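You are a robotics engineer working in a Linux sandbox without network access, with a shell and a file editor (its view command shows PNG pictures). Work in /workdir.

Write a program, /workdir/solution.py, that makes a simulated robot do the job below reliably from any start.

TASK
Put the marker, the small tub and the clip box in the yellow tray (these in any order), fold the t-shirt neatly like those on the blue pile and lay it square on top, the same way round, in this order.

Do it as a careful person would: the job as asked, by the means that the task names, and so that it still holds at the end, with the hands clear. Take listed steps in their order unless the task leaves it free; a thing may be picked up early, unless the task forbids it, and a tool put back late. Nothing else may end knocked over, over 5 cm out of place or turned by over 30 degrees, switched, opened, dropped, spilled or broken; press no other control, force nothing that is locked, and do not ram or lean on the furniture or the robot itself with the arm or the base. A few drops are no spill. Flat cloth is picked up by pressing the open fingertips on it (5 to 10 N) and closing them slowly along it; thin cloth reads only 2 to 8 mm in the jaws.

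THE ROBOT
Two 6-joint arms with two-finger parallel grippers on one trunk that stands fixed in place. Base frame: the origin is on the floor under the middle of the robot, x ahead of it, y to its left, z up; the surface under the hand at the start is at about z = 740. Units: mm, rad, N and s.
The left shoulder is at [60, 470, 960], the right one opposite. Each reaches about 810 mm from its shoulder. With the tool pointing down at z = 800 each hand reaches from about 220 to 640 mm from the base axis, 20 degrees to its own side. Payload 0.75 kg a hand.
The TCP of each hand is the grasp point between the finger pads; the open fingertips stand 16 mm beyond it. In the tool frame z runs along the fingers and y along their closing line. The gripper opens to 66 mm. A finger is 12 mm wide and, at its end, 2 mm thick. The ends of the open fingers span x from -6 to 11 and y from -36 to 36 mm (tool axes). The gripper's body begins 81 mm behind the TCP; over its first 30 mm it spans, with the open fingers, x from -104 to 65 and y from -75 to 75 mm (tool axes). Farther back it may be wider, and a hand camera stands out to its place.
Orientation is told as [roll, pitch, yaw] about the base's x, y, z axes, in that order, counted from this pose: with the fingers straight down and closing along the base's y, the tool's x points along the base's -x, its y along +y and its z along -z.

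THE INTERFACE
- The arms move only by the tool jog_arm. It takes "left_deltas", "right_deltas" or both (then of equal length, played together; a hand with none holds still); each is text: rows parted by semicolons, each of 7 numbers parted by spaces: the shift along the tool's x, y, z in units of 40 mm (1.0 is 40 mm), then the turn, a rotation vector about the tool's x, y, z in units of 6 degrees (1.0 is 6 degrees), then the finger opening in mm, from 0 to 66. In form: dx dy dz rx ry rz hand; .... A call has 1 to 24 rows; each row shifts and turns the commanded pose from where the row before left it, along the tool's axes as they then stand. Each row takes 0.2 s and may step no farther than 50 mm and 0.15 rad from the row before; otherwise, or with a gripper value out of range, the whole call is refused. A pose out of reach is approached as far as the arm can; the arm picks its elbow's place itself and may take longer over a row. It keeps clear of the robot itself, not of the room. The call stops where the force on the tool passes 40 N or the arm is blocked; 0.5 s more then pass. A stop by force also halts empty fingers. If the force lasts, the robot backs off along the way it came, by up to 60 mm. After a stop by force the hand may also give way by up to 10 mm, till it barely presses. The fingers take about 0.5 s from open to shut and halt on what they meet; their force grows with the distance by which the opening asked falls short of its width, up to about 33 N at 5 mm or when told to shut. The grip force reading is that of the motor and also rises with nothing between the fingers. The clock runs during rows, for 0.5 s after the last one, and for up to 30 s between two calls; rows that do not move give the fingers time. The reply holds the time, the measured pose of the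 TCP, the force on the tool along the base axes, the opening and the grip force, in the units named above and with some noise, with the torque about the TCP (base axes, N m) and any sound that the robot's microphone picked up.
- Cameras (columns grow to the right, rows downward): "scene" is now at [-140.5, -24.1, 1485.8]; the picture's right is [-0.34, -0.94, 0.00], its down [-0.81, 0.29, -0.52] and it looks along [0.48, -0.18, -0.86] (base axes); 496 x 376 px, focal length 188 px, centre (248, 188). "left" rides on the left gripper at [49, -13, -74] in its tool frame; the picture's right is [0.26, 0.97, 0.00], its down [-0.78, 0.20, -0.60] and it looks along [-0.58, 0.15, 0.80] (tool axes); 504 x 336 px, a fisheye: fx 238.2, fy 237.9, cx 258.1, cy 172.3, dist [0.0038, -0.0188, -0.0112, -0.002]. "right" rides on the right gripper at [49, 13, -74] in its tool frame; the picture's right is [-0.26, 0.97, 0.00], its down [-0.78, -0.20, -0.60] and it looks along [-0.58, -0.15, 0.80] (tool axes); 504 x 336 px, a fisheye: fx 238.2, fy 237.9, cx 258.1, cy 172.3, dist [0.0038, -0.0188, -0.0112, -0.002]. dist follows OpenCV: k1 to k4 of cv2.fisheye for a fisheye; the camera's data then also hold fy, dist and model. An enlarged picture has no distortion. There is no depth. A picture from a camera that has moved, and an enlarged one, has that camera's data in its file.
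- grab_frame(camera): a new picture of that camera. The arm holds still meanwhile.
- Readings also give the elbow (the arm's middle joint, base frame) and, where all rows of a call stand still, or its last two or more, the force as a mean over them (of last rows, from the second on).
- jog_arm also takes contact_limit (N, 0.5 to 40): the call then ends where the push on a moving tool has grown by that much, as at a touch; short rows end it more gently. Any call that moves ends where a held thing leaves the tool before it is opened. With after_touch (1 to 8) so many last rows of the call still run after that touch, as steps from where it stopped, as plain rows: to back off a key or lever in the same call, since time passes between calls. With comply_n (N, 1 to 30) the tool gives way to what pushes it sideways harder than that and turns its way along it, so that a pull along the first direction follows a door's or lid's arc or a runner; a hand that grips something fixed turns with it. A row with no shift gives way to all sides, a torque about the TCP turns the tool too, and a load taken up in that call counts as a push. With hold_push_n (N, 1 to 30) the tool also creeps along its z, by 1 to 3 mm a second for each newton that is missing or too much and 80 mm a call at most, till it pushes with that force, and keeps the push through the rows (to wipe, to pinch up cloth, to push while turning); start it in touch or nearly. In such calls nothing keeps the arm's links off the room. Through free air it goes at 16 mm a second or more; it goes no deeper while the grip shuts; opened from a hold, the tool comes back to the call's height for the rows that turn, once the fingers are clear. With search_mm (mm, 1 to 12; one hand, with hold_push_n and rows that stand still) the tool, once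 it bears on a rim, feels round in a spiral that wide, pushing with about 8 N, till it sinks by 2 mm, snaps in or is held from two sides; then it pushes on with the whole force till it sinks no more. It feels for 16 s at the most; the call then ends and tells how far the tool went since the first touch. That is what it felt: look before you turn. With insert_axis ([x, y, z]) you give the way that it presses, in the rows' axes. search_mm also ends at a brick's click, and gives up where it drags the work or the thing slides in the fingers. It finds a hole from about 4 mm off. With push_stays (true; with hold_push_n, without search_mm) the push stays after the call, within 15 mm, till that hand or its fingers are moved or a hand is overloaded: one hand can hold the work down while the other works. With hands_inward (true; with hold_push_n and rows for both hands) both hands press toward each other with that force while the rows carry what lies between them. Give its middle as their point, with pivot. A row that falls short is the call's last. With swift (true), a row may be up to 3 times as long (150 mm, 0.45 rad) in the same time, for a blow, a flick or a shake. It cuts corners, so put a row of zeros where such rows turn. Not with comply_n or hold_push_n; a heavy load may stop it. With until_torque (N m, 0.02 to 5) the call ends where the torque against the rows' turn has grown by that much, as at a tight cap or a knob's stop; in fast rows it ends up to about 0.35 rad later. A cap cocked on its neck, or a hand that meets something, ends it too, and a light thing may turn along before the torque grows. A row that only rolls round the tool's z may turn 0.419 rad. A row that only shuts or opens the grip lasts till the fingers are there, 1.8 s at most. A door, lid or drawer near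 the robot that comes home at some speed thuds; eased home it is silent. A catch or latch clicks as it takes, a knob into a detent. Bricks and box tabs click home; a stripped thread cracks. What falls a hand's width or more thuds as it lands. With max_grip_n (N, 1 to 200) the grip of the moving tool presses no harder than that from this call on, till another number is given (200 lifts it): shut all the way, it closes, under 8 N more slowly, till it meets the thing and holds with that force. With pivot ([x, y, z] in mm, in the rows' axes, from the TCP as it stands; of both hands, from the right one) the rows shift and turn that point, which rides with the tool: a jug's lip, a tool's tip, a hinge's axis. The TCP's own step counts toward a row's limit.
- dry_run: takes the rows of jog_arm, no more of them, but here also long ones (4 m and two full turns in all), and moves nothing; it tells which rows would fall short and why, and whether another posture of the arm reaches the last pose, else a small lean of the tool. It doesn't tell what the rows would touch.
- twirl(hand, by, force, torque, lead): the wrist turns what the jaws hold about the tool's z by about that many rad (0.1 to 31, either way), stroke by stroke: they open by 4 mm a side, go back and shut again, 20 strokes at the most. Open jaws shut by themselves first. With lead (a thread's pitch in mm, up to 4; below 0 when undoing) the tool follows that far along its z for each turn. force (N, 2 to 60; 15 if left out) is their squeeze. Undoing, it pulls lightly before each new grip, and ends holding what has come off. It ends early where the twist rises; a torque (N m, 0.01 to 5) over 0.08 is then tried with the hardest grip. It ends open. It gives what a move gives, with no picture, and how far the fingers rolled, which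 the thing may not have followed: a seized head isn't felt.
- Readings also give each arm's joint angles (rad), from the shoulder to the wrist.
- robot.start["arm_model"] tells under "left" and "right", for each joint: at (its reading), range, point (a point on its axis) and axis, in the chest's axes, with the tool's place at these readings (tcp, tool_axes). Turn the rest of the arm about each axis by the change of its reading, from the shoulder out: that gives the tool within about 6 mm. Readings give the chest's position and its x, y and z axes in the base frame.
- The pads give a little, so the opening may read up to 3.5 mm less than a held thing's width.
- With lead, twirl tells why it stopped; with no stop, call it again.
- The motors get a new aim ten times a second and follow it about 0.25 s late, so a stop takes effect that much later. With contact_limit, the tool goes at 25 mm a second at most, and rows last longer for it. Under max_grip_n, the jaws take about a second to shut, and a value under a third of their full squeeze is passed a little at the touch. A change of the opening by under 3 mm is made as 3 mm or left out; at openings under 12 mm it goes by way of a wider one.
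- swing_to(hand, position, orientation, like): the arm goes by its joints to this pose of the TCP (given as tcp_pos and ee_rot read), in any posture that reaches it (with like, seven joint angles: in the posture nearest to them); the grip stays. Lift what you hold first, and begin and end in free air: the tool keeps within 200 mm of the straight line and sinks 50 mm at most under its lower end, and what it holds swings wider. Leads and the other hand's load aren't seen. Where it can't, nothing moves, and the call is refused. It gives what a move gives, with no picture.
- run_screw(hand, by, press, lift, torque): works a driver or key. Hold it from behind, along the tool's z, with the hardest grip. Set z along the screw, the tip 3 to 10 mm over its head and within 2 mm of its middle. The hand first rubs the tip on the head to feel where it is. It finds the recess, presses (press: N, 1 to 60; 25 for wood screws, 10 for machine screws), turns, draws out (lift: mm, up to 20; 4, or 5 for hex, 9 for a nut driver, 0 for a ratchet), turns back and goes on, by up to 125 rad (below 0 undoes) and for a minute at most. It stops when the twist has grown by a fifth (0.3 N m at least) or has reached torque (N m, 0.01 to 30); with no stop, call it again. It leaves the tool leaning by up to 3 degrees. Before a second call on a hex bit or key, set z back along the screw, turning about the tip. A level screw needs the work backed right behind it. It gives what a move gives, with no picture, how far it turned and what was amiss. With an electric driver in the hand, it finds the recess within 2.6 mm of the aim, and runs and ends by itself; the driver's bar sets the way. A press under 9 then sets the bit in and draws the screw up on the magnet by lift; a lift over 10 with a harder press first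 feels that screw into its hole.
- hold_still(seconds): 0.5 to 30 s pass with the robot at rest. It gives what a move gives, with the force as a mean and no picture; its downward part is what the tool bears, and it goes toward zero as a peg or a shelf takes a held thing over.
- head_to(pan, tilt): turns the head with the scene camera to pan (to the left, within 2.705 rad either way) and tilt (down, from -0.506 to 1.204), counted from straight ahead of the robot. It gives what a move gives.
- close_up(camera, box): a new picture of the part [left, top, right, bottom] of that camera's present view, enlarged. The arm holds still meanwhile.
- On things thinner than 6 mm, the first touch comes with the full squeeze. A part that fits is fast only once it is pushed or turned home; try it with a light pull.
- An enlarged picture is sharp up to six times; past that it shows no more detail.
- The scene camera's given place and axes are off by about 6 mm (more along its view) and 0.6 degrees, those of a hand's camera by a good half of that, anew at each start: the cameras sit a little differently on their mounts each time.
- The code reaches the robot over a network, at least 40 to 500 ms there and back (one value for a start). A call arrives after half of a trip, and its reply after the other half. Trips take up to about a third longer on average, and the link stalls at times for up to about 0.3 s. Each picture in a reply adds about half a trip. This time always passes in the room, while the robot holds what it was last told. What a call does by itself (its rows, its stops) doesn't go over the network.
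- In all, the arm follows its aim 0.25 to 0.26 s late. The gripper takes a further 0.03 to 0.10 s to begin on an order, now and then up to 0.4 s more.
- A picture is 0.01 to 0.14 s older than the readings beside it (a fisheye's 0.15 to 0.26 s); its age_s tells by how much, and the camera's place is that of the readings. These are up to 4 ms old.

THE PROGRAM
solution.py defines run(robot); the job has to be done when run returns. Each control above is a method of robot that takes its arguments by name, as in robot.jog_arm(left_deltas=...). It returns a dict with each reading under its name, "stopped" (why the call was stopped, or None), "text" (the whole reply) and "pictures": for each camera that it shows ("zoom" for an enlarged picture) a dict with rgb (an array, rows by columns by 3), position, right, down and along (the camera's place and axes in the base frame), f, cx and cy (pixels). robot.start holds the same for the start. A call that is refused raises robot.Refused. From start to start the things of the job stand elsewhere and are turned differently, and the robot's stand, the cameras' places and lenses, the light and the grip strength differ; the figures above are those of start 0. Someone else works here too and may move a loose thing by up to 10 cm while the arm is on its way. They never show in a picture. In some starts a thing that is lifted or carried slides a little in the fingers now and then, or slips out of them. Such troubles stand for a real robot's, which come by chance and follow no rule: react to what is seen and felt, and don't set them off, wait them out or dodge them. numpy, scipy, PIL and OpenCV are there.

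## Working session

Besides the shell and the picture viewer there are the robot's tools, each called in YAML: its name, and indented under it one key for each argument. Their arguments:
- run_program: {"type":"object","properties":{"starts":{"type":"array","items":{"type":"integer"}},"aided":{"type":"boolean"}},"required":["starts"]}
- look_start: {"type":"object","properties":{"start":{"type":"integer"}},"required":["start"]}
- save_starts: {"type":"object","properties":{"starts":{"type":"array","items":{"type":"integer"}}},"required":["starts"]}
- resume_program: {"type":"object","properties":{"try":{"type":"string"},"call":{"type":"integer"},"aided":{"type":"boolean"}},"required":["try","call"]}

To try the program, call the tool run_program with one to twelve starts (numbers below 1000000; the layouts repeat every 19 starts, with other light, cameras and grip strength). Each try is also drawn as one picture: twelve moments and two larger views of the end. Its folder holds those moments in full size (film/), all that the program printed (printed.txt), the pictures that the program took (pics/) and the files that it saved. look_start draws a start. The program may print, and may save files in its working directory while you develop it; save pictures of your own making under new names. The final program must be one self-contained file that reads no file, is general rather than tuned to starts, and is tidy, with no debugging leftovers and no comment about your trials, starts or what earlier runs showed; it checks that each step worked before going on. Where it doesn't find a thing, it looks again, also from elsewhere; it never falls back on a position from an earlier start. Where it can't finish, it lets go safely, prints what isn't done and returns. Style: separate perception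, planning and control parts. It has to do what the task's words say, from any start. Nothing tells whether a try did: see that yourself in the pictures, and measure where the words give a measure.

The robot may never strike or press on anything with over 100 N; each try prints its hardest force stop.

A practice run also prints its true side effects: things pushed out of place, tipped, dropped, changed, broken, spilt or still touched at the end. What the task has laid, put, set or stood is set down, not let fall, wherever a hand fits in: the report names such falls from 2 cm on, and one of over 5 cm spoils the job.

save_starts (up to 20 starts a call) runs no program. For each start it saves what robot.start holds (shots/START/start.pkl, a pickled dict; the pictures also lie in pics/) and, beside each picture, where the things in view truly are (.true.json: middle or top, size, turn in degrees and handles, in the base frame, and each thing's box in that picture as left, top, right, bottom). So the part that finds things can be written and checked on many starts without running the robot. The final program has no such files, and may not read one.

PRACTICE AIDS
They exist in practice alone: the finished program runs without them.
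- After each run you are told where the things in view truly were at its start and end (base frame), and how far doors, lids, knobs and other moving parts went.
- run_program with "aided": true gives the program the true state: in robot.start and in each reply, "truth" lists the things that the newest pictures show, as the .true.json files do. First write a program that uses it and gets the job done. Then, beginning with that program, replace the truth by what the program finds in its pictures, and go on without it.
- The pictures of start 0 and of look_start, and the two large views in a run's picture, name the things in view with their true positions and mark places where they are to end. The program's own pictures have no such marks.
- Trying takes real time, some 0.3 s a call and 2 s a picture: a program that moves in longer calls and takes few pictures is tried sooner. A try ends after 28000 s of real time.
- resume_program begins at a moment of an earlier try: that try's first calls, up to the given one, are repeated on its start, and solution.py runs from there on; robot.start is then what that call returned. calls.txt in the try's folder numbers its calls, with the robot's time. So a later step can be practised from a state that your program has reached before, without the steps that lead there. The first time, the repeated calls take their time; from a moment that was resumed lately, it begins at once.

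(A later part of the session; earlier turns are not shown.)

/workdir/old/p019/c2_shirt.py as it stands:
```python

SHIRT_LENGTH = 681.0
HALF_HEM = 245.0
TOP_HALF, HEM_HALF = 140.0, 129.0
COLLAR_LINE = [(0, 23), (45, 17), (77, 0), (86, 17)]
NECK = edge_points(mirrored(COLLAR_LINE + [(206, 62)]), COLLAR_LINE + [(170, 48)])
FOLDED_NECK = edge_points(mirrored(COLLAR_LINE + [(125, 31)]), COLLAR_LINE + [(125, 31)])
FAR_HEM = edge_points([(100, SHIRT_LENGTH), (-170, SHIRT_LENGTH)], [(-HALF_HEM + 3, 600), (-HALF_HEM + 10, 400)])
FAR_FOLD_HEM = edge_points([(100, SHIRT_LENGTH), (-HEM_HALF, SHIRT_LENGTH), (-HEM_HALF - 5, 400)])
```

```bash
cd /workdir; cat p/b2_cloth.py p/c_plan.py p/c2_shirt.py
```

```text
# ---------------------------------------------------------------- perception: cloth

def edge_points(*lines):
    """Points along lines of (u, v) corners that run round the cloth with u growing at the collar,
    and the directions into the cloth."""
    points, inward = [], []
    for line in lines:
        for a, b in zip(np.array(line, float), np.array(line[1:], float)):
            count = max(int(norm(b - a) / 6), 1)
            points += list(a + np.outer(np.arange(count) + 0.5, b - a) / count)
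            inward += [unit(vec(a[1] - b[1], b[0] - a[0]))] * count
    return np.array(points), np.array(inward)


SHIRT_LENGTH = 681.0
SHOULDER_LINE = [(0, 23), (45, 17), (77, 0), (86, 17), (170, 48)]
NECK = edge_points([(-u, v) for u, v in SHOULDER_LINE[::-1]], SHOULDER_LINE)
PRINT_LENGTH, PRINT_PLACE, PRINT_SLANT = 143.0, vec(-3.5, 189), 1.6
PILE_HALF, PILE_LENGTH, PILE_HEIGHT = 143.0, 372.0, 39.0
TABLE_MAP = Map((170, TABLE_BACK), (TABLE_RIGHT, TABLE_LEFT + 25), 1.25)


def find_prints(grid, rgb):
    """The frames, with their origin between the collar's tips, of all shirts whose chest print lies flat in view."""
    red, _, blue = channels(rgb)
    ink = ndimage.binary_fill_holes(is_blue(rgb)) & ~is_blue(rgb)
    white, orange = ink & (blue > 0.85 * red), ink & (blue < 0.75 * red)
    if not white.any():
        return []
    white &= red > 0.6 * np.percentile(red[white], 90)
    gap = np.ones((int(11 / grid.step),) * 2)
    frames = []
    for word in blobs(cv2.morphologyEx(white.astype(np.uint8), cv2.MORPH_CLOSE, gap), 1200 / grid.step ** 2):
        middle, along, length = main_axis(grid.xy[word & white])
        frame = Frame(middle, along + 90)
        small_print = frame.local(grid.xy[orange])
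        small_print = small_print[norm(small_print) < 70]
        if abs(length - PRINT_LENGTH) < 15 and len(small_print):
            frames.append(Frame(middle, wrap(frame.angle + PRINT_SLANT + 180 * (np.median(small_print[:, 1]) < 0))).moved(-PRINT_PLACE))
    return frames


class Cloth:
    """The outline of the largest piece of blue cloth in a view from above."""

    def __init__(self, grid, rgb, ignore=False):
        self.grid, self.rgb = grid, rgb
        parts = blobs(is_blue(rgb) & ~np.asarray(ignore), 10000 / grid.step ** 2)
        if not parts:
            raise Failure('the t-shirt is not to be seen')
        self.mask = ndimage.binary_fill_holes(parts[0])
        self.depth = grid.step * (ndimage.distance_transform_edt(self.mask) - ndimage.distance_transform_edt(~self.mask)
                                  - self.mask + 0.5)

    def inside(self, xy):
        """How far inside the outline the points lie."""
        return self.grid.read(self.depth, np.atleast_2d(xy))

    def fit(self, edge, rough):
        """The frame near the rough one in which the edge lies on the outline, and the share of the edge that does."""
        def frame(values):
            return rough.moved(PRINT_PLACE + values[:2], values[2]).moved(-PRINT_PLACE)

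        fit = least_squares(lambda values: np.r_[self.inside(frame(values).place(edge[0])), values * vec(0.7, 0.1, 1.5)],
                            np.zeros(3), loss='cauchy', f_scale=4)
        return frame(fit.x), np.mean(abs(fit.fun[:-3]) < 6)

    def end(self, frame, starts, way):
        """For each start (u, v), how far the cloth goes on from there in the direction way of the frame."""
        steps = np.arange(0.0, 600.0)
        return np.array([steps[np.argmax(self.inside(frame.place(start + np.outer(steps, way))) < 0)] for start in starts])

    def outermost_hold(self, direction, opening):
        """The place farthest out in the direction where both open fingertips stand on the cloth, and the hand's yaw."""
        places = self.grid.xy[(self.depth > 20) & (self.depth < 60) & (self.grid.xy[..., 0] > TABLE_FRONT + 35)]
        best = (-np.inf,)
        for yaw in direction + np.arange(-90.0, 90.0, 5.0):
            spread = opening / 2 * toward(yaw + 90)
            margin = np.minimum(self.inside(places + spread), self.inside(places - spread))
            merit = places @ toward(direction) + 1.1 * np.minimum(margin, 16)
            best = max(best, (merit.max(), *places[np.argmax(merit)], yaw))
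        return vec(*best[1:3]), best[3]


# ---------------------------------------------------------------- planning: tool poses

WRIST_REACH = 592.0
UPRIGHT = np.zeros(2)
LEANS = np.arange(-60.0, 130.0, 0.25)


def tool_axes(yaw, tilt):
    """tilt is the direction in which the fingers point away from straight down, as long as the angle."""
    return spin(vec(tilt[1], -tilt[0], 0)) @ spin(vec(0, 0, yaw)) @ TOOL_DOWN


def strain(hand, tip, tilts):
    """For each tilt, by how much the pose is beyond the arm, how straight the wrist is and how stretched the arm."""
    angles = np.radians(norm(tilts)) + 1e-9
    fingers = np.c_[np.radians(tilts) * (np.sin(angles) / angles)[:, None], -np.cos(angles)]
    distance, shoulder, forearm = arm_angles(hand, tip - (WRIST_TO_TCP + TCP_TO_TIP) * fingers)
    outward = toward(azimuth(hand, tip))
    bend = np.subtract(*(np.arctan2(v[:, :2] @ outward, -v[:, 2]) for v in (forearm, fingers)))
    steepest = 45 + 0.5 * max(tip[2] - TABLE - 20, 0)
    beyond = (np.maximum(distance - WRIST_REACH, 0) + 200 * np.maximum(shoulder - 1.17, 0)
              + 100 * np.maximum(bend - 2.0, 0) + 10 * np.maximum(norm(tilts) - steepest, 0))
    return beyond, 20 * np.maximum(0.6 - bend, 0), 20 * np.maximum(shoulder - 1.07, 0)


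def nearest_tilt(hand, tip, wanted, way):
    """The tilt that the arm allows, changed from the wanted one along way, and by how much even that is beyond it."""
    tilts = wanted + np.outer(LEANS, way)
    beyond, straight, stretched = strain(hand, tip, tilts)
    best = np.argmin(beyond + straight + stretched * max(1 - norm(wanted) / 15, 0) + 0.1 * abs(LEANS))
    return tilts[best], beyond[best]


def tool_pose(hand, tip, yaw, tilt=UPRIGHT):
    """Tool axes for the fingertips at tip, leaning outward as far as the reach needs it."""
    return tool_axes(yaw, nearest_tilt(hand, tip, tilt, toward(azimuth(hand, tip)))[0])


def level_tilt(hand, tip, yaw):
    """The tilt about the closing line, which keeps both fingertips level, and by how much it is beyond the arm."""
    way = toward(yaw) * (1 if toward(yaw) @ toward(azimuth(hand, tip)) > 0 else -1)
    return nearest_tilt(hand, tip, UPRIGHT, way)


def level_yaw(hand, xy, yaw):
    """The yaw nearest to the wanted one at which the hand reaches the table there with level fingertips."""
    tip = at(xy + 8 * toward(azimuth(hand, xy)))
    for turn in sorted(range(-60, 61, 5), key=abs):
        if level_tilt(hand, tip, yaw + turn)[1] < 0.5:
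            return yaw + turn
    raise Failure('a place on the cloth is out of reach')


# ---------------------------------------------------------------- planning: the shirt and the pile
#
# The shirt is shaken out by a sleeve and a corner of its hem.  Lifted by a line across its middle and drawn over
# the table's edge, it comes to lie with its lower half underneath.  Lifted once more, by a line along one side,
# it is laid on the pile to and fro, which puts both sides and sleeves underneath.  Both hands are needed for
# that, so the pile is drawn between them and pushed back afterwards.

HOLD_DIRECTIONS = {LEFT: 140.0, RIGHT: 185.0}
CROSS_HOLDS = {LEFT: vec(-180, 366), RIGHT: vec(190, 350)}
SIDE_LINE = 123.0
HEM_MARGIN, FOLD_MARGIN = 25.0, 32.0
PILE_BETWEEN = Frame((428, -147), -9)


def carrying(holds, stations):
    """Way points for hands that hold cloth at holds, each (place, yaw) in a frame that passes through
    the stations (origin, angle, height)."""
    return {hand: [(at(Frame(origin, angle).place(place), height), angle + yaw, UPRIGHT) for origin, angle, height in stations]
            for hand, (place, yaw) in holds.items()}


def plan_shaking(holds):
    """Lifts the shirt clear of the table, lowers it behind the table's front edge and draws it over that."""
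    span = {hand: (vec(SIDE[hand] * 267, 0), 0) for hand in HANDS}
    lift = carrying(span, [((480, -80), 0, 680)])
    lift[LEFT].insert(0, (at(holds[LEFT][0] + (10, 45), 210), holds[LEFT][1]))
    lift[RIGHT].insert(0, (at(holds[RIGHT][0] + (15, 0), 210), 0))
    lower = carrying(span, [((x, 80), 0, height) for x, height in ((300, 560), (205, 540), (215, 260), (300, 100))])
    draw = {LEFT: [(at((675, 338), 100), 0), (at((685, 338), 35), 0)],
            RIGHT: [(at((655, -177), 70), 0), (at((677, -177), 20), 0)]}
    return lift, lower, draw


def plan_cross_fold(shirt, holds):
    """Turns the hanging shirt to face the robot, lowers it behind the table's front edge and draws it over that."""
    middle = np.mean([xy for xy, _ in holds.values()], 0)
    line = Frame(middle, heading(holds[RIGHT][0] - holds[LEFT][0]) % 360 - 90)
    grips = {hand: (line.local(xy), yaw - line.angle) for hand, (xy, yaw) in holds.items()}
    y = 225
    turn = [(middle + (15, 0), line.angle, 200), ((440, 100), 125, 440), ((330, y), 175, 450), ((240, y), 180, 440)]
    draw = [((x, y), 180, height) for x, height in ((215, 400), (215, 270), (300, 140), (530, 80), (585, 28))]
    return carrying(grips, turn), carrying(grips, draw)


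def plan_side_holds(shirt, fold):
    """Where the side of the cross-folded shirt is taken: near the fold, and just within the hidden hem."""
    hem = 2 * fold - SHIRT_LENGTH + 8
    places = {RIGHT: vec(SIDE_LINE, np.clip(hem + HEM_MARGIN, 80, 150)), LEFT: vec(SIDE_LINE, fold - FOLD_MARGIN)}
    yaws = {RIGHT: shirt.angle - 168, LEFT: shirt.angle - 360}
    return {hand: (shirt.place(places[hand]), level_yaw(hand, shirt.place(places[hand]), yaws[hand])) for hand in HANDS}


def plan_laying(shirt, fold, holds, pile):
    """Turns the hanging shirt the pile's way round, and lays it on the pile to the right and back to the left."""
    middle = np.mean([shirt.local(xy) for xy, _ in holds.values()], 0)
    grips = {hand: ((shirt.local(xy) - middle) * 1.02, yaw - shirt.angle) for hand, (xy, yaw) in holds.items()}
    v = middle[1] - fold / 2 - 3

    def over_pile(*path):
        return [(pile.place((u, v)), pile.angle + 360, PILE_HEIGHT + height) for u, height in path]

    turn = [(shirt.place(middle) + (0, 40), 200, 300), ((460, 110), 240, 520), ((450, 60), 290, 590), *over_pile((100, 532))]
    lay = over_pile((88, 502), (60, 470), (-143, 266), (-143, 175), (-97, 132), (10, 85), (83, 52), (113, 32))
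    return carrying(grips, turn), carrying(grips, lay)


def plan_push(pile, home, longest):
    """One stroke of two fingertips against the pile's left side: their way points, and where the pile should end.
    They hold only within some degrees of square, so the pile is steered by where along its side they push."""
    grip_angle, gyration = 14.0, 160.0
    way = home.origin - pile.origin
    bearing = heading(way) + 90
    if norm(way) > 270:
        length, turn = min(norm(way) - 170, longest), bearing - pile.angle
    else:
        length, turn = norm(way), np.clip(home.angle - pile.angle, *(2 * (bearing - pile.angle + vec(-1, 1) * grip_angle)))
    turn = np.clip(turn, -0.2 * length, 0.2 * length)
    drift = np.radians(np.clip(bearing - pile.angle - turn / 2, -grip_angle, grip_angle))
    contact = vec(PILE_HALF, np.clip(PILE_HALF * np.tan(drift) + gyration ** 2 * np.radians(turn) / length, -130, 130))
    poses, count = [pile], 6
    for _ in range(count):
        step = Frame(poses[-1].origin, poses[-1].angle + turn / count / 2).place(-length / count * vec(np.cos(drift), np.sin(drift)))
        poses.append(Frame(step, poses[-1].angle + turn / count))
    return [pose.moved(contact) for pose in poses], poses[-1]
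```

```bash
cd /workdir; cat p/d_ctl.py
```

```text
# ---------------------------------------------------------------- control: the body

class Arm:
    """What one hand aims at, and the command that was last sent for it."""

    def __init__(self, hand):
        self.hand = hand
        self.tip, self.axes, self.yaw, self.tilt = None, None, 0.0, UPRIGHT
        self.opening = OPEN
        self.sent = None
        self.trim = (np.zeros(3), np.eye(3))


class Body:
    """Moves the hands to true places and takes pictures with true cameras."""

    ROW_TIME = 0.2
    HEAD = (-0.15, 0.85)

    def __init__(self, robot):
        self.robot, self.state = robot, robot.start
        self.calibration = Calibration()
        self.arms = {hand: Arm(hand) for hand in HANDS}
        self.scene = None
        for hand in HANDS:
            self.adopt(hand)

    # readings

    def reading(self, hand):
        axes = Rotation.from_euler('xyz', self.state[hand + '_ee_rot']).as_matrix() @ TOOL_DOWN
        return vec(*self.state[hand + '_tcp_pos']), axes

    def pose(self, hand):
        """The true fingertips and tool axes."""
        tcp, axes = self.reading(hand)
        matrix, shift = self.calibration.tool_error(hand, tcp, axes)
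        return matrix @ (tcp + TCP_TO_TIP * axes[:, 2]) + shift, matrix @ axes

    def tip(self, hand):
        return self.pose(hand)[0]

    def width(self, hand):
        return self.state[hand + '_gripper_width']

    # pictures

    def look(self, centre, radius):
        """An enlarged scene picture of the table round centre."""
        if self.scene is None:
            self.state = self.robot.head_to(pan=self.HEAD[0], tilt=self.HEAD[1])
            self.scene = Camera(self.robot.grab_frame(camera='scene')['pictures']['scene'])
        point = centre if len(centre) == 3 else at(centre)
        size = vec(*self.scene.rgb.shape[1::-1])
        half = np.minimum(self.scene.focal[0] * radius / self.scene.local(point)[2] * size / size[0], size / 2)
        middle = np.clip(self.scene.project(point), half, size - half)
        reply = self.robot.close_up(camera='scene', box=[int(v) for v in (*(middle - half), *(middle + half))])
        return Camera(reply['pictures']['zoom']).remounted(self.calibration.scene)

    def survey(self):
        return [self.look((560, y), 380) for y in (300, -100, -480, -780)]

    def look_from(self, hand):
        camera = Camera(self.robot.grab_frame(camera=hand)['pictures'][hand]).remounted(self.calibration.mount[hand])
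        return camera.carried(*self.calibration.tool_error(hand, *self.reading(hand)))

    # motion

    def command(self, hand, tip, axes):
        """The pose to send, so that the soft arm comes to rest with its fingertips at tip."""
        tcp = tip - TCP_TO_TIP * axes[:, 2]
        matrix, shift = self.calibration.tool_error(hand, tcp, axes)
        sag = 0.02 * max(norm(tcp[:2] - SHOULDER[hand][:2]) - 280, 0)
        trim = self.arms[hand].trim
        return matrix.T @ (tcp - shift) + vec(0, 0, sag) + trim[0], trim[1] @ matrix.T @ axes

    def adopt(self, hand, turned=True):
        """Takes the place where the hand has got to as its aim and its command."""
        arm = self.arms[hand]
        tcp, axes = self.reading(hand)
        arm.tip, true_axes = self.pose(hand)
        arm.sent = (tcp, axes if turned else arm.sent[1])
        arm.trim = (np.zeros(3), np.eye(3) if turned else arm.trim[1])
        if turned:
            fingers = true_axes[:, 2]
            arm.axes, arm.tilt = true_axes, unit(fingers[:2]) * heading((-fingers[2], norm(fingers[:2])))
            arm.yaw += spin_of(tool_axes(arm.yaw, arm.tilt).T @ true_axes) @ vec(0, 0, -1)

    def send(self, rows, **options):
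        """rows: for each hand a list of (tcp, axes, opening).  Tells whether all of them ran."""
        short = set()
        for first in range(0, len(next(iter(rows.values()))), 24):
            texts, turning = {}, {}
            for hand, track in rows.items():
                arm, lines = self.arms[hand], []
                turning[hand] = norm(spin_of(arm.sent[1].T @ track[first:first + 24][-1][1])) > 2
                for tcp, axes, opening in track[first:first + 24]:
                    step = arm.sent[1].T @ (tcp - arm.sent[0]) / 40, spin_of(arm.sent[1].T @ axes) / 6
                    lines.append(' '.join(f'{v:.5f}' for v in (*step[0], *step[1], opening)))
                    arm.sent, arm.opening = (tcp, axes), opening
                texts[hand + '_deltas'] = ';'.join(lines)
            self.state = self.robot.jog_arm(**texts, **options)
            if self.state['stopped']:
                for hand in rows:
                    self.adopt(hand, turning[hand] or 'measured' in self.state['stopped'])
                return False
            short |= {hand for hand in rows if f'{hand} hand out of reach' in self.state['text']}
        if 'hold_push_n' not in options:
            self.resync(short)
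        return True

    def move(self, paths, speed=240.0, opening=None, **options):
        """paths: for each hand equally many way points (tip, yaw, tilt); yaw and tilt may be left out."""
        swift = speed > 245 and not options
        longest, widest = (145.0, 25.0) if swift else (48.0, 8.3)
        rows = {hand: [] for hand in paths}
        for points in zip(*paths.values()):
            last = {hand: rows[hand][-1] if rows[hand] else self.arms[hand].sent for hand in paths}
            legs = {hand: self.leg(hand, last[hand], *point) for hand, point in zip(paths, points)}
            count = int(np.ceil(max(leg[0] for leg in legs.values()) / (speed * self.ROW_TIME) + 1e-6))
            while True:
                tracks = {hand: [leg[1](k / count) for k in range(1, count + 1)] for hand, leg in legs.items()}
                excess = 0.0
                for hand, track in tracks.items():
                    poses = [last[hand]] + track
                    for a, b in zip(poses, poses[1:]):
                        excess = max(excess, norm(b[0] - a[0]) / longest, norm(spin_of(a[1].T @ b[1])) / widest)
                if excess <= 1:
                    break
                if count > 200:
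                    raise Failure('no smooth path for the hands')
                count = int(np.ceil(count * excess))
            for hand, track in tracks.items():
                rows[hand] += [(*pose, self.arms[hand].opening if opening is None else opening) for pose in track]
        return self.send(rows, **(dict(swift=True) if swift else options))

    def leg(self, hand, last, tip, yaw=None, tilt=None):
        """Makes the way point the hand's aim; gives the way's length and the command along it."""
        arm = self.arms[hand]
        start = vec(*arm.tip, arm.yaw, *arm.tilt)
        end = vec(*tip, arm.yaw if yaw is None else yaw, *(arm.tilt if tilt is None else tilt))
        tcp, axes = self.command(hand, arm.tip, tool_pose(hand, arm.tip, arm.yaw, arm.tilt))
        leftover = last[0] - tcp, spin_of(last[1] @ axes.T)

        def along(part):
            now = start + (end - start) * part
            tcp, axes = self.command(hand, now[:3], tool_pose(hand, now[:3], now[3], now[4:]))
            return tcp + leftover[0] * (1 - part), spin(leftover[1] * (1 - part)) @ axes

        arm.tip, arm.yaw, arm.tilt = end[:3], end[3], end[4:]
        arm.axes = tool_pose(hand, arm.tip, arm.yaw, arm.tilt)
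        return norm(end[:3] - start[:3]), along

    def shift(self, hands, by, **options):
        return self.move({hand: [(self.arms[hand].tip + by,)] for hand in hands}, **options)

    def settle(self, hands, within=3.0, tries=2):
        """Trims the commands until the hands stand where they aim."""
        for _ in range(tries):
            off = []
            for hand in hands:
                arm = self.arms[hand]
                tip, axes = self.pose(hand)
                turn = spin_of(arm.axes @ axes.T)
                if norm(arm.tip - tip) > within or norm(turn) > 0.5 * within:
                    arm.trim = (limited(arm.trim[0] + arm.tip - tip, 30),
                                spin(limited(spin_of(spin(turn) @ arm.trim[1]), 4)))
                    off.append(hand)
            if not off:
                return
            self.shift(off, np.zeros(3))

    def resync(self, hands, posture=None):
        """Sends the pose anew as a whole, since pressing or falling short leaves the robot's own command unknown."""
        for hand in hands:
            tcp, axes = self.arms[hand].sent
            orientation = Rotation.from_matrix(axes @ TOOL_DOWN).as_euler('xyz')
            try:
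                self.state = self.robot.swing_to(hand=hand, position=tcp.tolist(), orientation=orientation.tolist(),
                                                 like=posture or self.state[hand + '_joint angles'])
            except self.robot.Refused:
                self.adopt(hand)

    def swing(self, hand, tip, yaw):
        """Goes by the joints, into the posture with the elbow up and the forearm unrolled."""
        arm = self.arms[hand]
        arm.tip, arm.yaw, arm.tilt, arm.trim = tip, yaw, UPRIGHT, (np.zeros(3), np.eye(3))
        arm.axes = tool_pose(hand, tip, yaw)
        arm.sent = self.command(hand, tip, arm.axes)
        self.resync([hand], [float(-SIDE[hand] * np.radians(azimuth(hand, tip))), 0.0, 0.0, 1.4, 0.0, 1.6, 0.0])

    def fingers(self, hands, openings, **options):
        """Rows that stand still, one for each opening."""
        done = self.send({hand: [(*self.arms[hand].sent, float(w)) for w in openings] for hand in hands}, **options)
        if done and 'hold_push_n' in options:
            for hand in hands:
                self.adopt(hand, turned=False)
        return done

    def down(self, hands):
        """Straight down, in the tools' axes."""
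        return unit(sum(self.arms[hand].axes.T @ vec(0, 0, -1) for hand in hands)).tolist()

    # hands out of the way, calibration

    def park(self, aside=()):
        """Takes the hands out of the camera's way; those named go beside the trunk."""
        rests = {hand: (vec(130, 720 * SIDE[hand], 1070), 50 * SIDE[hand]) if hand in aside
                 else (vec(340, 480 * SIDE[hand], 980), 0) for hand in HANDS}
        away = {hand: [(*rest, UPRIGHT)] for hand, rest in rests.items() if norm(self.tip(hand) - rest[0]) > 40}
        if away:
            self.move(away, speed=600)
        for hand in away:
            if norm(self.tip(hand) - rests[hand][0]) > 60:
                self.swing(hand, *rests[hand])

    def calibrate(self):
        """Looks at the table with all three cameras; the stands are (x, y, z, yaw, lean) of the left hand."""
        stands = [(350, 400, 985, 0, 0), (550, 300, 985, 50, 0), (550, 300, 985, -70, 0), (570, 170, 985, -35, 25),
                  (330, 150, 985, -30, 0), (450, 300, 940, 0, -20), (650, 400, 965, 0, 20)]
        for hand in HANDS:
            self.swing(hand, vec(130, 720 * SIDE[hand], 1070), 50 * SIDE[hand])
        views, shots = self.survey(), []
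        for lower in (0, 40):
            for x, y, z, yaw, lean in stands:
                tips = {hand: vec(x, y * SIDE[hand], z - lower) for hand in HANDS}
                self.move({hand: [(tip, yaw * SIDE[hand], lean * toward(azimuth(hand, tip)))] for hand, tip in tips.items()}, speed=400)
                self.fingers(HANDS, [OPEN] * 2)
                shots += [(hand, *self.reading(hand), self.look_from(hand)) for hand in HANDS]
            if self.calibration.solve(views, shots):
                return self.park()
        raise Failure('the cameras do not agree on where the table is')
```

```bash
cd /workdir; cat p/e_steps.py; cat p/x_dbg.py p/x_var.py
```

```text
# ---------------------------------------------------------------- control: the tray and the small things

class Tidying:
    """Fills the tray, and slides it out of the shirt's way and back."""

    def __init__(self, body):
        self.body = body
        self.home = None

    def find(self, kind, near=(520, 180), radius=450):
        """Looks with the scene camera, then with the hands out of its way, then with the left hand's camera."""
        body = self.body
        frame = locate(kind, body.look(near, radius))
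        if frame:
            return frame
        body.shift([LEFT], vec(0, 0, max(TABLE + 150 - body.tip(LEFT)[2], 0)))
        body.park(aside=[LEFT])
        for xy in ((480, 200), (700, 380), (650, -50)):
            frame = frame or locate(kind, body.look(xy, 400))
        for xy in ((420, 250), (600, 300), (600, 100), (420, 50)):
            if not frame:
                body.move({LEFT: [(at(xy, 260), -30, UPRIGHT)]}, speed=400)
                frame = locate(kind, body.look_from(LEFT))
        if not frame:
            raise Failure(f'the {kind.name} is not to be seen')
        return frame

    def hover(self, item, frame, others):
        """Follows the thing from above until it has lain still for two looks; gives the grasp."""
        body, still = self.body, 0
        grasp = plan_grasp(item, frame, others)
        body.move({LEFT: [grasp.above(160)]}, speed=500, opening=item.opening)
        for _ in range(12):
            body.move({LEFT: [grasp.above(80)]})
            body.settle([LEFT], within=4)
            seen = locate(item.kind, body.look_from(LEFT)) or self.find(item.kind)
            still = still + 1 if seen.near(frame, 4 if still else 10, 180 if item.kind is TUB else 8, 180) else 0
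            if not still:
                grasp = plan_grasp(item, seen, others)
            else:
                grasp = replace(grasp, xy=grasp.xy + seen.origin - frame.origin)
            frame = seen
            if still == 2:
                return grasp
        raise Failure(f'the {item.kind.name} does not lie still')

    def holds(self, item):
        return abs(self.body.width(LEFT) - item.width) < 7

    def put_in(self, item, frame, others):
        """One try; whether it worked shows at the next look."""
        body = self.body
        grasp = self.hover(item, frame, others)
        if body.move({LEFT: [grasp.above(55), grasp.above(item.height)]}, speed=100):
            body.fingers([LEFT], [0], max_grip_n=15)
        height = body.tip(LEFT)[2] - TABLE
        if self.holds(item) and body.move({LEFT: [grasp.above(height + 80)]}, speed=150):
            goal = plan_set_down(item, grasp, self.find(TRAY))
            if self.holds(item) and body.move({LEFT: [goal.above(height + 75)]}, speed=200) and self.holds(item):
                body.move({LEFT: [goal.above(height + 40)]})
                body.settle([LEFT])
                body.move({LEFT: [goal.above(height + TRAY_FLOOR - 2)]}, speed=60)
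        self.release()

    def release(self):
        body = self.body
        body.fingers([LEFT], [min(body.width(LEFT) + 14, OPEN)] * 2)
        arm = body.arms[LEFT]
        body.move({LEFT: [(arm.tip - 25 * arm.axes[:, 2],), (at(arm.tip - 25 * arm.axes[:, 2], 140),)]})
        body.park()

    def fill(self):
        for rounds_left in range(7, -1, -1):
            camera = self.body.look((520, 180), 450)
            places = {kind: locate(kind, camera) or self.find(kind) for kind in (TRAY, TUB, BOX, MARKER)}
            outside = [item for item in ITEMS if not lies_in(places[TRAY], item.kind, places[item.kind])]
            if not outside:
                return
            if rounds_left:
                frame = places.pop(outside[0].kind)
                self.put_in(outside[0], frame, places.items())
        raise Failure(f'the {outside[0].kind.name} could not be put in the tray')

    def slide(self, goal):
        """Takes the tray by its left wall and slides it to the goal."""
        body = self.body
        for tries_left in range(4, -1, -1):
            tray = self.find(TRAY, self.find(TRAY).origin, 250)
            if tray.near(goal, 12, 5, 180):
                return
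            if not tries_left:
                raise Failure('the tray does not go to its place')
            yaw = wrap(tray.angle - 45, 180) + 45
            handle = Frame(tray.origin, yaw).place(TRAY_HANDLE)
            body.move({LEFT: [(at(handle, 130), yaw, UPRIGHT)]}, speed=400, opening=30)
            body.move({LEFT: [(at(handle, 60),)]})
            body.settle([LEFT])
            if body.move({LEFT: [(at(handle, 12),)]}, speed=100):
                body.fingers([LEFT], [0], max_grip_n=200)
                if 1 < body.width(LEFT) < 7:
                    body.move({LEFT: [(at(goal.place(TRAY_HANDLE), 14), goal.angle)]}, speed=120)
                    body.settle([LEFT], within=5, tries=1)
            self.release()

    def clear_away(self):
        self.home = self.find(TRAY)
        self.slide(TRAY_ASIDE)

    def put_back(self):
        if self.home:
            self.slide(self.home)


# ---------------------------------------------------------------- control: the pile

class Pile:
    """Keeps track of the pile by the print on top of it, draws it between the hands and pushes it back."""

    def __init__(self, body):
        self.body = body
        self.home = self.frame = None
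        self.print_height, self.from_print = PILE_HEIGHT - 5, ((0, PILE_LENGTH / 2), 0.0)

    def prints(self, cameras):
        return find_prints(TABLE_MAP, TABLE_MAP.view(cameras, TABLE + self.print_height))

    def candidates(self, cameras):
        frames = [frame.moved(*self.from_print) for frame in self.prints(cameras)]
        return [frame for frame in frames if abs(wrap(frame.angle)) < 60]

    def find(self, near=None):
        """The pile's frame, with its origin in the middle."""
        body = self.body
        body.park(aside=[RIGHT] if near is None or near[1] < -400 else [])
        found = [] if near is None else self.candidates([body.look(near, 320)])
        if not found:
            body.park(aside=HANDS)
            found = self.candidates(body.survey())
        if not found:
            raise Failure('the pile is not to be seen')
        self.frame = min(found, key=lambda frame: frame.origin[1])
        self.home = self.home or self.frame
        return self.frame

    def covered_by(self, shirt, height):
        """From now on the pile is known by the print of the shirt that lies on it."""
        self.print_height, self.from_print = height, (shirt.local(self.frame.origin), self.frame.angle - shirt.angle)

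    def footprint(self, margin):
        return np.all(abs(self.frame.local(TABLE_MAP.xy)) < vec(PILE_HALF, PILE_LENGTH / 2) + margin, -1)

    def draw(self, goal, grips):
        """Presses the fingertips on its top at grips (u, v) and moves them."""
        body, hands = self.body, list(grips)
        places = {hand: self.frame.place(grip) for hand, grip in grips.items()}
        yaws = {hand: azimuth(hand, xy) if len(hands) > 1 else 20 for hand, xy in places.items()}
        body.move({hand: [(at(xy, 170), yaws[hand], level_tilt(hand, at(xy, PILE_HEIGHT), yaws[hand])[0])]
                   for hand, xy in places.items()}, speed=500, opening=20 if len(hands) > 1 else OPEN)
        body.move({hand: [(at(xy, PILE_HEIGHT + 26),)] for hand, xy in places.items()})
        body.settle(hands)
        body.move({hand: [(at(xy, PILE_HEIGHT - 1),)] for hand, xy in places.items()}, speed=100)
        body.fingers(hands, [body.arms[hands[0]].opening] * 4, hold_push_n=8, insert_axis=body.down(hands))
        if all(abs(body.tip(hand)[2] - TABLE - PILE_HEIGHT) < 12 for hand in hands):
            body.move({hand: [(at(goal.place(grip), body.arms[hand].tip[2] - TABLE), yaws[hand] + goal.angle - self.frame.angle)]
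                       for hand, grip in grips.items()}, speed=120, hold_push_n=8, insert_axis=body.down(hands))
        for hand in hands:
            body.adopt(hand, turned=False)
        body.shift(hands, vec(0, 0, 120))
        body.resync(hands)

    def fetch(self):
        self.find()
        for tries in range(5):
            if self.frame.near(PILE_BETWEEN, *((15, 5) if tries < 2 else (25, 8))):
                return
            if tries < 4:
                within_reach = self.frame.near(PILE_BETWEEN, 70, 45)
                self.draw(PILE_BETWEEN, {LEFT: (90, 110), RIGHT: (-60, -70)} if within_reach else {RIGHT: (106, 45)})
                self.find(PILE_BETWEEN.origin)
        raise Failure('the pile does not come between the hands')

    def push(self, hand, path):
        body = self.body

        def pose(frame, back, height):
            return at(frame.place((back, 0)), height), frame.angle - 90, -28 * frame.axes[0]

        body.move({hand: [pose(path[0], 50, 180)]}, speed=500, opening=OPEN)
        body.move({hand: [pose(path[0], 42, 45)]})
        body.settle([hand], within=4)
        if body.move({hand: [pose(path[0], 40, 10)]}, speed=100):
            body.settle([hand], tries=1)
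            body.move({hand: [pose(frame, 2, 10) for frame in path]}, speed=110)
        arm = body.arms[hand]
        body.move({hand: [(arm.tip + vec(*path[-1].axes[0] * 30, 8),), (arm.tip + vec(*path[-1].axes[0] * 45, 180),)]})

    def put_back(self):
        if not self.home:
            return
        self.find(self.frame.origin)
        for _ in range(6):
            left_of_home = self.home.local(self.frame.origin)[0]
            if left_of_home < 12:
                break
            hand = LEFT if self.frame.origin[1] > -215 else RIGHT
            path, end = plan_push(self.frame, self.home, self.frame.origin[1] + 270 if hand == LEFT else 1000)
            self.push(hand, path)
            self.find(end.origin)
        if not self.frame.near(self.home, 40, 22):
            raise Failure('the pile is not back in its place')


# ---------------------------------------------------------------- control: the shirt

class Folding:
    """Shakes the shirt out, folds it across and lays it on the pile."""

    def __init__(self, body, pile):
        self.body, self.pile = body, pile

    def see(self, height, angle=None):
        """The cloth, and the shirt's frame if it lies face up and smooth with its collar toward about that angle."""
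        body = self.body
        body.park()
        rgb = TABLE_MAP.view([body.look((500, y), 420) for y in (-300, 250)], TABLE + height)
        cloth = Cloth(TABLE_MAP, rgb, self.pile.footprint(25))
        for rough in find_prints(TABLE_MAP, rgb) if angle else []:
            if abs(wrap(rough.angle - angle)) < 35:
                shirt, share = cloth.fit(NECK, Frame(rough.origin, angle + wrap(rough.angle - angle)))
                if share > 0.5:
                    return cloth, shirt
        return cloth, None

    def pinch(self, holds, enough, onward=None, clear=28):
        """Pinches the cloth up at holds (xy, yaw).  A hand that gets less than enough between its fingers tries again,
        by onward farther on.  Gives the holds as they were taken."""
        body, holds, hands = self.body, dict(holds), list(holds)
        opening, push = 56, 10
        body.move({hand: [(at(xy, 130), yaw, level_tilt(hand, at(xy), yaw)[0])] for hand, (xy, yaw) in holds.items()},
                  speed=500, opening=opening)
        for tries_left in (2, 1, 0):
            body.move({hand: [(at(holds[hand][0], clear),)] for hand in hands}, opening=opening)
            body.settle(hands)
            body.move({hand: [(at(holds[hand][0], 2),)] for hand in hands}, speed=100)
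            pressing = dict(hold_push_n=push, insert_axis=body.down(hands))
            for _ in range(3):
                before = {hand: body.tip(hand)[2] for hand in hands}
                body.fingers(hands, [opening] * 3, **pressing)
                if all(body.state[hand + '_force'][2] > 0.6 * push or before[hand] - body.tip(hand)[2] < 1.5 for hand in hands):
                    break
            body.fingers(hands, [0, 0], max_grip_n=200, **pressing)
            body.shift(hands, vec(0, 0, 55), speed=80)
            body.resync(hands)
            hands = [hand for hand in hands if body.width(hand) < enough[hand]]
            if not hands or not tries_left:
                break
            opening, push = 62, 12
            body.fingers(hands, [opening] * 2)
            for hand in hands:
                holds[hand] = holds[hand][0] + (onward or {}).get(hand, 0), holds[hand][1]
        self.check_hold()
        return holds

    def check_hold(self):
        if min(self.body.width(hand) for hand in HANDS) < 1.2:
            raise Mishap('the t-shirt is not in both hands')

    def carry(self, paths, speed):
        done = self.body.move(paths, speed=speed)
        self.check_hold()
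        if not done:
            raise Mishap('the hands were stopped with the t-shirt')

    def let_go(self, opening, away=(0, 0)):
        body = self.body
        body.fingers(HANDS, [opening] * 2)
        body.move({hand: [(body.arms[hand].tip + vec(*away, 50),), (body.arms[hand].tip + vec(*away, 70) * 2,)] for hand in HANDS},
                  speed=200)

    def put_down(self):
        """Lays whatever the hands still hold on the table."""
        body = self.body
        for hand in HANDS:
            if body.width(hand) < 1.2:
                body.fingers([hand], [40])
                body.shift([hand], vec(0, 0, max(TABLE + 200 - body.tip(hand)[2], 0)))
        holding = [hand for hand in HANDS if body.arms[hand].opening == 0]
        if holding:
            middle = np.mean([body.tip(hand) for hand in holding], 0)
            body.shift(holding, vec(np.clip(middle[0], 450, 520) - middle[0], 0, 0))
            floor = 90 if self.pile.frame and self.pile.frame.origin[1] > -450 else 40
            body.shift(holding, vec(0, 0, TABLE + floor - min(body.tip(hand)[2] for hand in holding)), speed=150)
            body.fingers(holding, [40] * 2)
            body.shift(holding, vec(0, 0, 140))

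    def shake_out(self):
        cloth, _ = self.see(4)
        holds = {hand: cloth.outermost_hold(HOLD_DIRECTIONS[hand], 56) for hand in HANDS}
        holds = self.pinch({hand: (xy, level_yaw(hand, xy, yaw - 180)) for hand, (xy, yaw) in holds.items()},
                           {LEFT: 1.5, RIGHT: 1.5}, clear=35)
        for paths, speed in zip(plan_shaking(holds), (400, 240, 240)):
            self.carry(paths, speed)
        self.let_go(40, (-8, 0))
        cloth, shirt = self.see(4, 100)
        if not shirt or np.median(cloth.end(shirt, [(u, 100) for u in (-75, 0, 75)], (0, 1))) < SHIRT_LENGTH - 170:
            raise Mishap('the t-shirt does not lie open')
        return shirt

    def fold_across(self, shirt):
        places = {hand: shirt.place(CROSS_HOLDS[hand]) for hand in HANDS}
        holds = self.pinch({hand: (xy, level_yaw(hand, xy, shirt.angle - 90)) for hand, xy in places.items()}, {LEFT: 2.8, RIGHT: 2.8})
        turn, draw = plan_cross_fold(shirt, holds)
        self.carry(turn, 220)
        self.body.fingers(HANDS, [0] * 2)
        self.carry(draw, 170)
        self.let_go(22)
        self.see_folded()

    def see_folded(self):
        """The frame of the cross-folded shirt and its length."""
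        cloth, shirt = self.see(12, 180)
        if shirt:
            fold = 200 + np.median(cloth.end(shirt, [(u, 200) for u in range(-100, 101, 25)], (0, 1)))
            if abs(fold - PILE_LENGTH) < 50:
                return shirt, fold
        raise Mishap('the t-shirt is not folded across')

    def lay_on_pile(self):
        body, pile = self.body, self.pile
        shirt, fold = self.see_folded()
        holds = self.pinch(plan_side_holds(shirt, fold), {LEFT: 2.6, RIGHT: 5.0}, {RIGHT: 18 * shirt.axes[1]})
        turn, lay = plan_laying(shirt, fold, holds, pile.frame)
        self.carry(turn, 200)
        body.fingers(HANDS, [0] * 3)
        self.carry(lay, 155)
        self.let_go(22, 10 * pile.frame.axes[0])
        body.park()
        height = PILE_HEIGHT + 20
        rgb = TABLE_MAP.view([body.look(at(pile.frame.origin, height), 320)], TABLE + height)
        for laid in find_prints(TABLE_MAP, rgb):
            pile.covered_by(laid, height)
            if pile.frame.near(laid.moved((0, PILE_LENGTH / 2)), 30, 10):
                return
        raise Failure('the t-shirt does not lie square on the pile')

    def run(self):
        for tries_left in (2, 1, 0):
            try:
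                self.fold_across(self.shake_out())
                break
            except Mishap:
                if not tries_left:
                    raise
                self.put_down()
        self.pile.fetch()
        self.lay_on_pile()


# ---------------------------------------------------------------- control: the job

def run(robot):
    body = Body(robot)
    tidying, pile = Tidying(body), Pile(body)
    folding = Folding(body, pile)

    def attempt(what, *steps):
        try:
            for step in steps:
                step()
            return True
        except (Failure, robot.Refused) as trouble:
            print(f'Not done: {what} ({trouble}).')
            with suppress(Failure, robot.Refused):
                folding.put_down()
                body.park()
            return False

    if attempt('the three things are not all in the tray, and the t-shirt is not folded', body.calibrate, tidying.fill):
        attempt('the t-shirt is not folded neatly on the pile', pile.find, tidying.clear_away, folding.run)
        attempt('the pile is not where it stood', pile.put_back)
        attempt('the filled tray is not where it stood', tidying.put_back, tidying.fill)

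import time, pickle, os
IDS={0: [354.1, 222.8, 1072.1, 329.2, -130.4, 1048.8], 1: [305.0, 737.0, 983.3, 329.9, -128.7, 998.6], 2: [450.2, 300.6, 998.9, 283.9, -59.3, 1045.0], 3: [367.2, 200.7, 1031.5, 277.9, -83.5, 1074.4], 4: [417.5, 282.0, 1011.6, 330.4, -127.6, 1036.7], 5: [369.7, 194.3, 1008.8, 335.3, -113.4, 996.2], 6: [356.6, 218.8, 1002.2, 281.6, -70.2, 1080.9], 7: [385.3, 249.2, 1050.6, 282.7, -64.9, 1040.4], 8: [260.1, 128.5, 1080.5, 341.7, -92.0, 995.2], 9: [378.4, 177.3, 1003.9, 341.7, -93.5, 1040.7], 10: [356.9, 217.4, 1002.0, 279.7, -76.4, 1082.1], 11: [301.1, 187.9, 1089.4, 337.8, -105.3, 1031.4], 12: [359.2, 214.0, 1019.8, 341.0, -95.0, 1002.4], 13: [307.2, 177.3, 1090.3, 282.4, -65.7, 1086.2], 14: [358.5, 216.1, 993.2, 344.2, -82.5, 996.6], 15: [362.2, 208.7, 1004.9, 335.0, -114.7, 1001.7], 16: [406.9, 212.5, 993.4, 343.2, -87.0, 1009.6], 17: [354.7, 221.9, 1019.4, 278.6, -80.2, 1084.8], 18: [300.9, 744.0, 1068.7, 333.3, -119.1, 985.3]}
import builtins
_LOG=open('log.txt','w'); _T0=time.time(); _N=[0]
np.set_printoptions(precision=1,suppress=True,linewidth=200)
def log(*a): builtins.print(*a,file=_LOG,flush=True)
def start_id(robot):
    v=np.array(robot.start['left_tcp_pos']+robot.start['right_tcp_pos'])
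    return min(IDS,key=lambda i:np.linalg.norm(v-IDS[i]))
_send=Body.send
def _logged(s,rows,**o):
    ok=_send(s,rows,**o); r=s.state
    ex=[l for l in r['text'].split('\n') if 'reach' in l or 'sound' in l or 'heard' in l]
    log(f"  #{s.robot.n} t={r['t']:.1f} r={time.time()-_T0:.0f} n={len(next(iter(rows.values())))}",{k:v for k,v in o.items()},*[f"{h[0].upper()}{s.tip(h).round()} e{(s.tip(h)-s.arms[h].tip).round()} a{spin_of(s.pose(h)[1]@s.arms[h].axes.T).round()} F{np.round(r[h+'_force'])} w{s.width(h)}" for h in rows],r['stopped'] or '',*ex)
    return ok
Body.send=_logged
class Spy:
    def __init__(s,r): s.r=r; s.truth=r.start.get('truth'); s.n=0
    def __getattr__(s,k):
        f=getattr(s.r,k)
        if k in('start','Refused'): return f
        def g(**kw):
            s.n+=1; o=f(**kw)
            if k in('grab_frame','close_up'): s.truth=o.get('truth')
            return o
        return g
_init=Body.__init__
Body.__init__=lambda s,r:_init(s,Spy(r))
def truth(b,name,key='centre'):
    for t in b.robot.truth or []:
        if t['name']==name and key in t: return t
def save(name,obj):
    _N[0]+=1; fn=f'm{_N[0]:02d}_{name}'
    if isinstance(obj,np.ndarray): cv2.imwrite(fn+'.png',obj[:,:,::-1])
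    else: pickle.dump(obj,open(fn+'.pkl','wb'))
def note(b,name):
    log('##',name,'call',b.robot.n,'t',b.state['t'],'real',round(time.time()-_T0))
def show(x):
    if isinstance(x,Frame): return f'F({x.origin[0]:.0f},{x.origin[1]:.0f};{x.angle:.1f})'
    if isinstance(x,(tuple,list)): return '('+', '.join(map(show,x))+')'
    if isinstance(x,dict): return '{'+', '.join(f'{k}:{show(v)}' for k,v in x.items())+'}'
    if isinstance(x,(Kind,)): return x.name
    if isinstance(x,Item): return x.kind.name
    if isinstance(x,float): return f'{x:.1f}'
    return str(x)[:90]
def trace(cls,name,after=None,args=True):
    f=getattr(cls,name)
    def g(s,*a,**k):
        b=getattr(s,'body',s); note(b,f'{cls.__name__}.{name} '+(show(a) if args else ''))
        try: o=f(s,*a,**k)
        except Exception as e:
            log('!!',cls.__name__,name,repr(e)); raise
        log('=>',name,show(o))
        if after: after(s,b,o,*a)
        return o
    setattr(cls,name,g)
_look=Body.look; LOOKS=[]
def _keep(s,c,r):
    cam=_look(s,c,r); LOOKS.append(dict(cam=cam.__dict__,truth=s.robot.truth)); return cam
Body.look=_keep
def piles(b):
    P=sorted([t for t in b.robot.truth or [] if t['name'].startswith('folded')],key=lambda t:-t['centre'][2])
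    log('PILE',[(t['centre'],t['yaw']+90) for t in P])
def _seen(s,b,o,*a):
    save('see',LOOKS[-2:]); 
    if DRAW: save('top',WIDE.view([as_cam(l) for l in LOOKS[-2:]],TABLE+a[0]))
def as_cam(l):
    c=object.__new__(Camera); c.__dict__.update(l['cam']); return c
WIDE=Map((170,940),(-640,560),1.5); DRAW=True
def _piled(s,b,o,*a): piles(b); save('pile',LOOKS[-1])
trace(Body,'calibrate',lambda s,b,o:save('cal',(b.calibration.scene,b.calibration.arm,b.calibration.mount)))
for n in 'find hover fill slide'.split(): trace(Tidying,n)
trace(Tidying,'put_in',args=False)
trace(Pile,'find',_piled)
for n in 'draw push put_back'.split(): trace(Pile,n)
trace(Folding,'see',_seen)
for n in 'pinch shake_out fold_across see_folded put_down lay_on_pile'.split(): trace(Folding,n)
_covered=Pile.covered_by
def _cov(s,shirt,h):
    save('final',LOOKS[-1]); log('LAID',show(shirt),'print in pile frame',s.frame.local(shirt.origin)+vec(0,186),round(shirt.angle-s.frame.angle,1)); _covered(s,shirt,h)
Pile.covered_by=_cov
_run=run
def run(robot):
    if 'variant' in globals(): variant(start_id(robot))
    _run(robot); log('END',round(time.time()-_T0))
STARTS=[0,2,3,4,6,7,9,10,11,12,13,16]
def variant(st):
    global CROSS_HOLDS,plan_side_holds
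    k=STARTS.index(st)%3 if st in STARTS else 1
    V,A=[(350,108),(358,120),(366,135)][k]
    CROSS_HOLDS={LEFT:vec(-180,V+8),RIGHT:vec(190,V-8)}
    def plan_side_holds(shirt,fold):
        places={RIGHT:vec(SIDE_LINE,A),LEFT:vec(SIDE_LINE,fold-FOLD_MARGIN)}
        yaws={RIGHT:shirt.angle-168,LEFT:shirt.angle-360}
        return {hand:(shirt.place(places[hand]),level_yaw(hand,shirt.place(places[hand]),yaws[hand])) for hand in HANDS}
    log('VARIANT',V,A)
```

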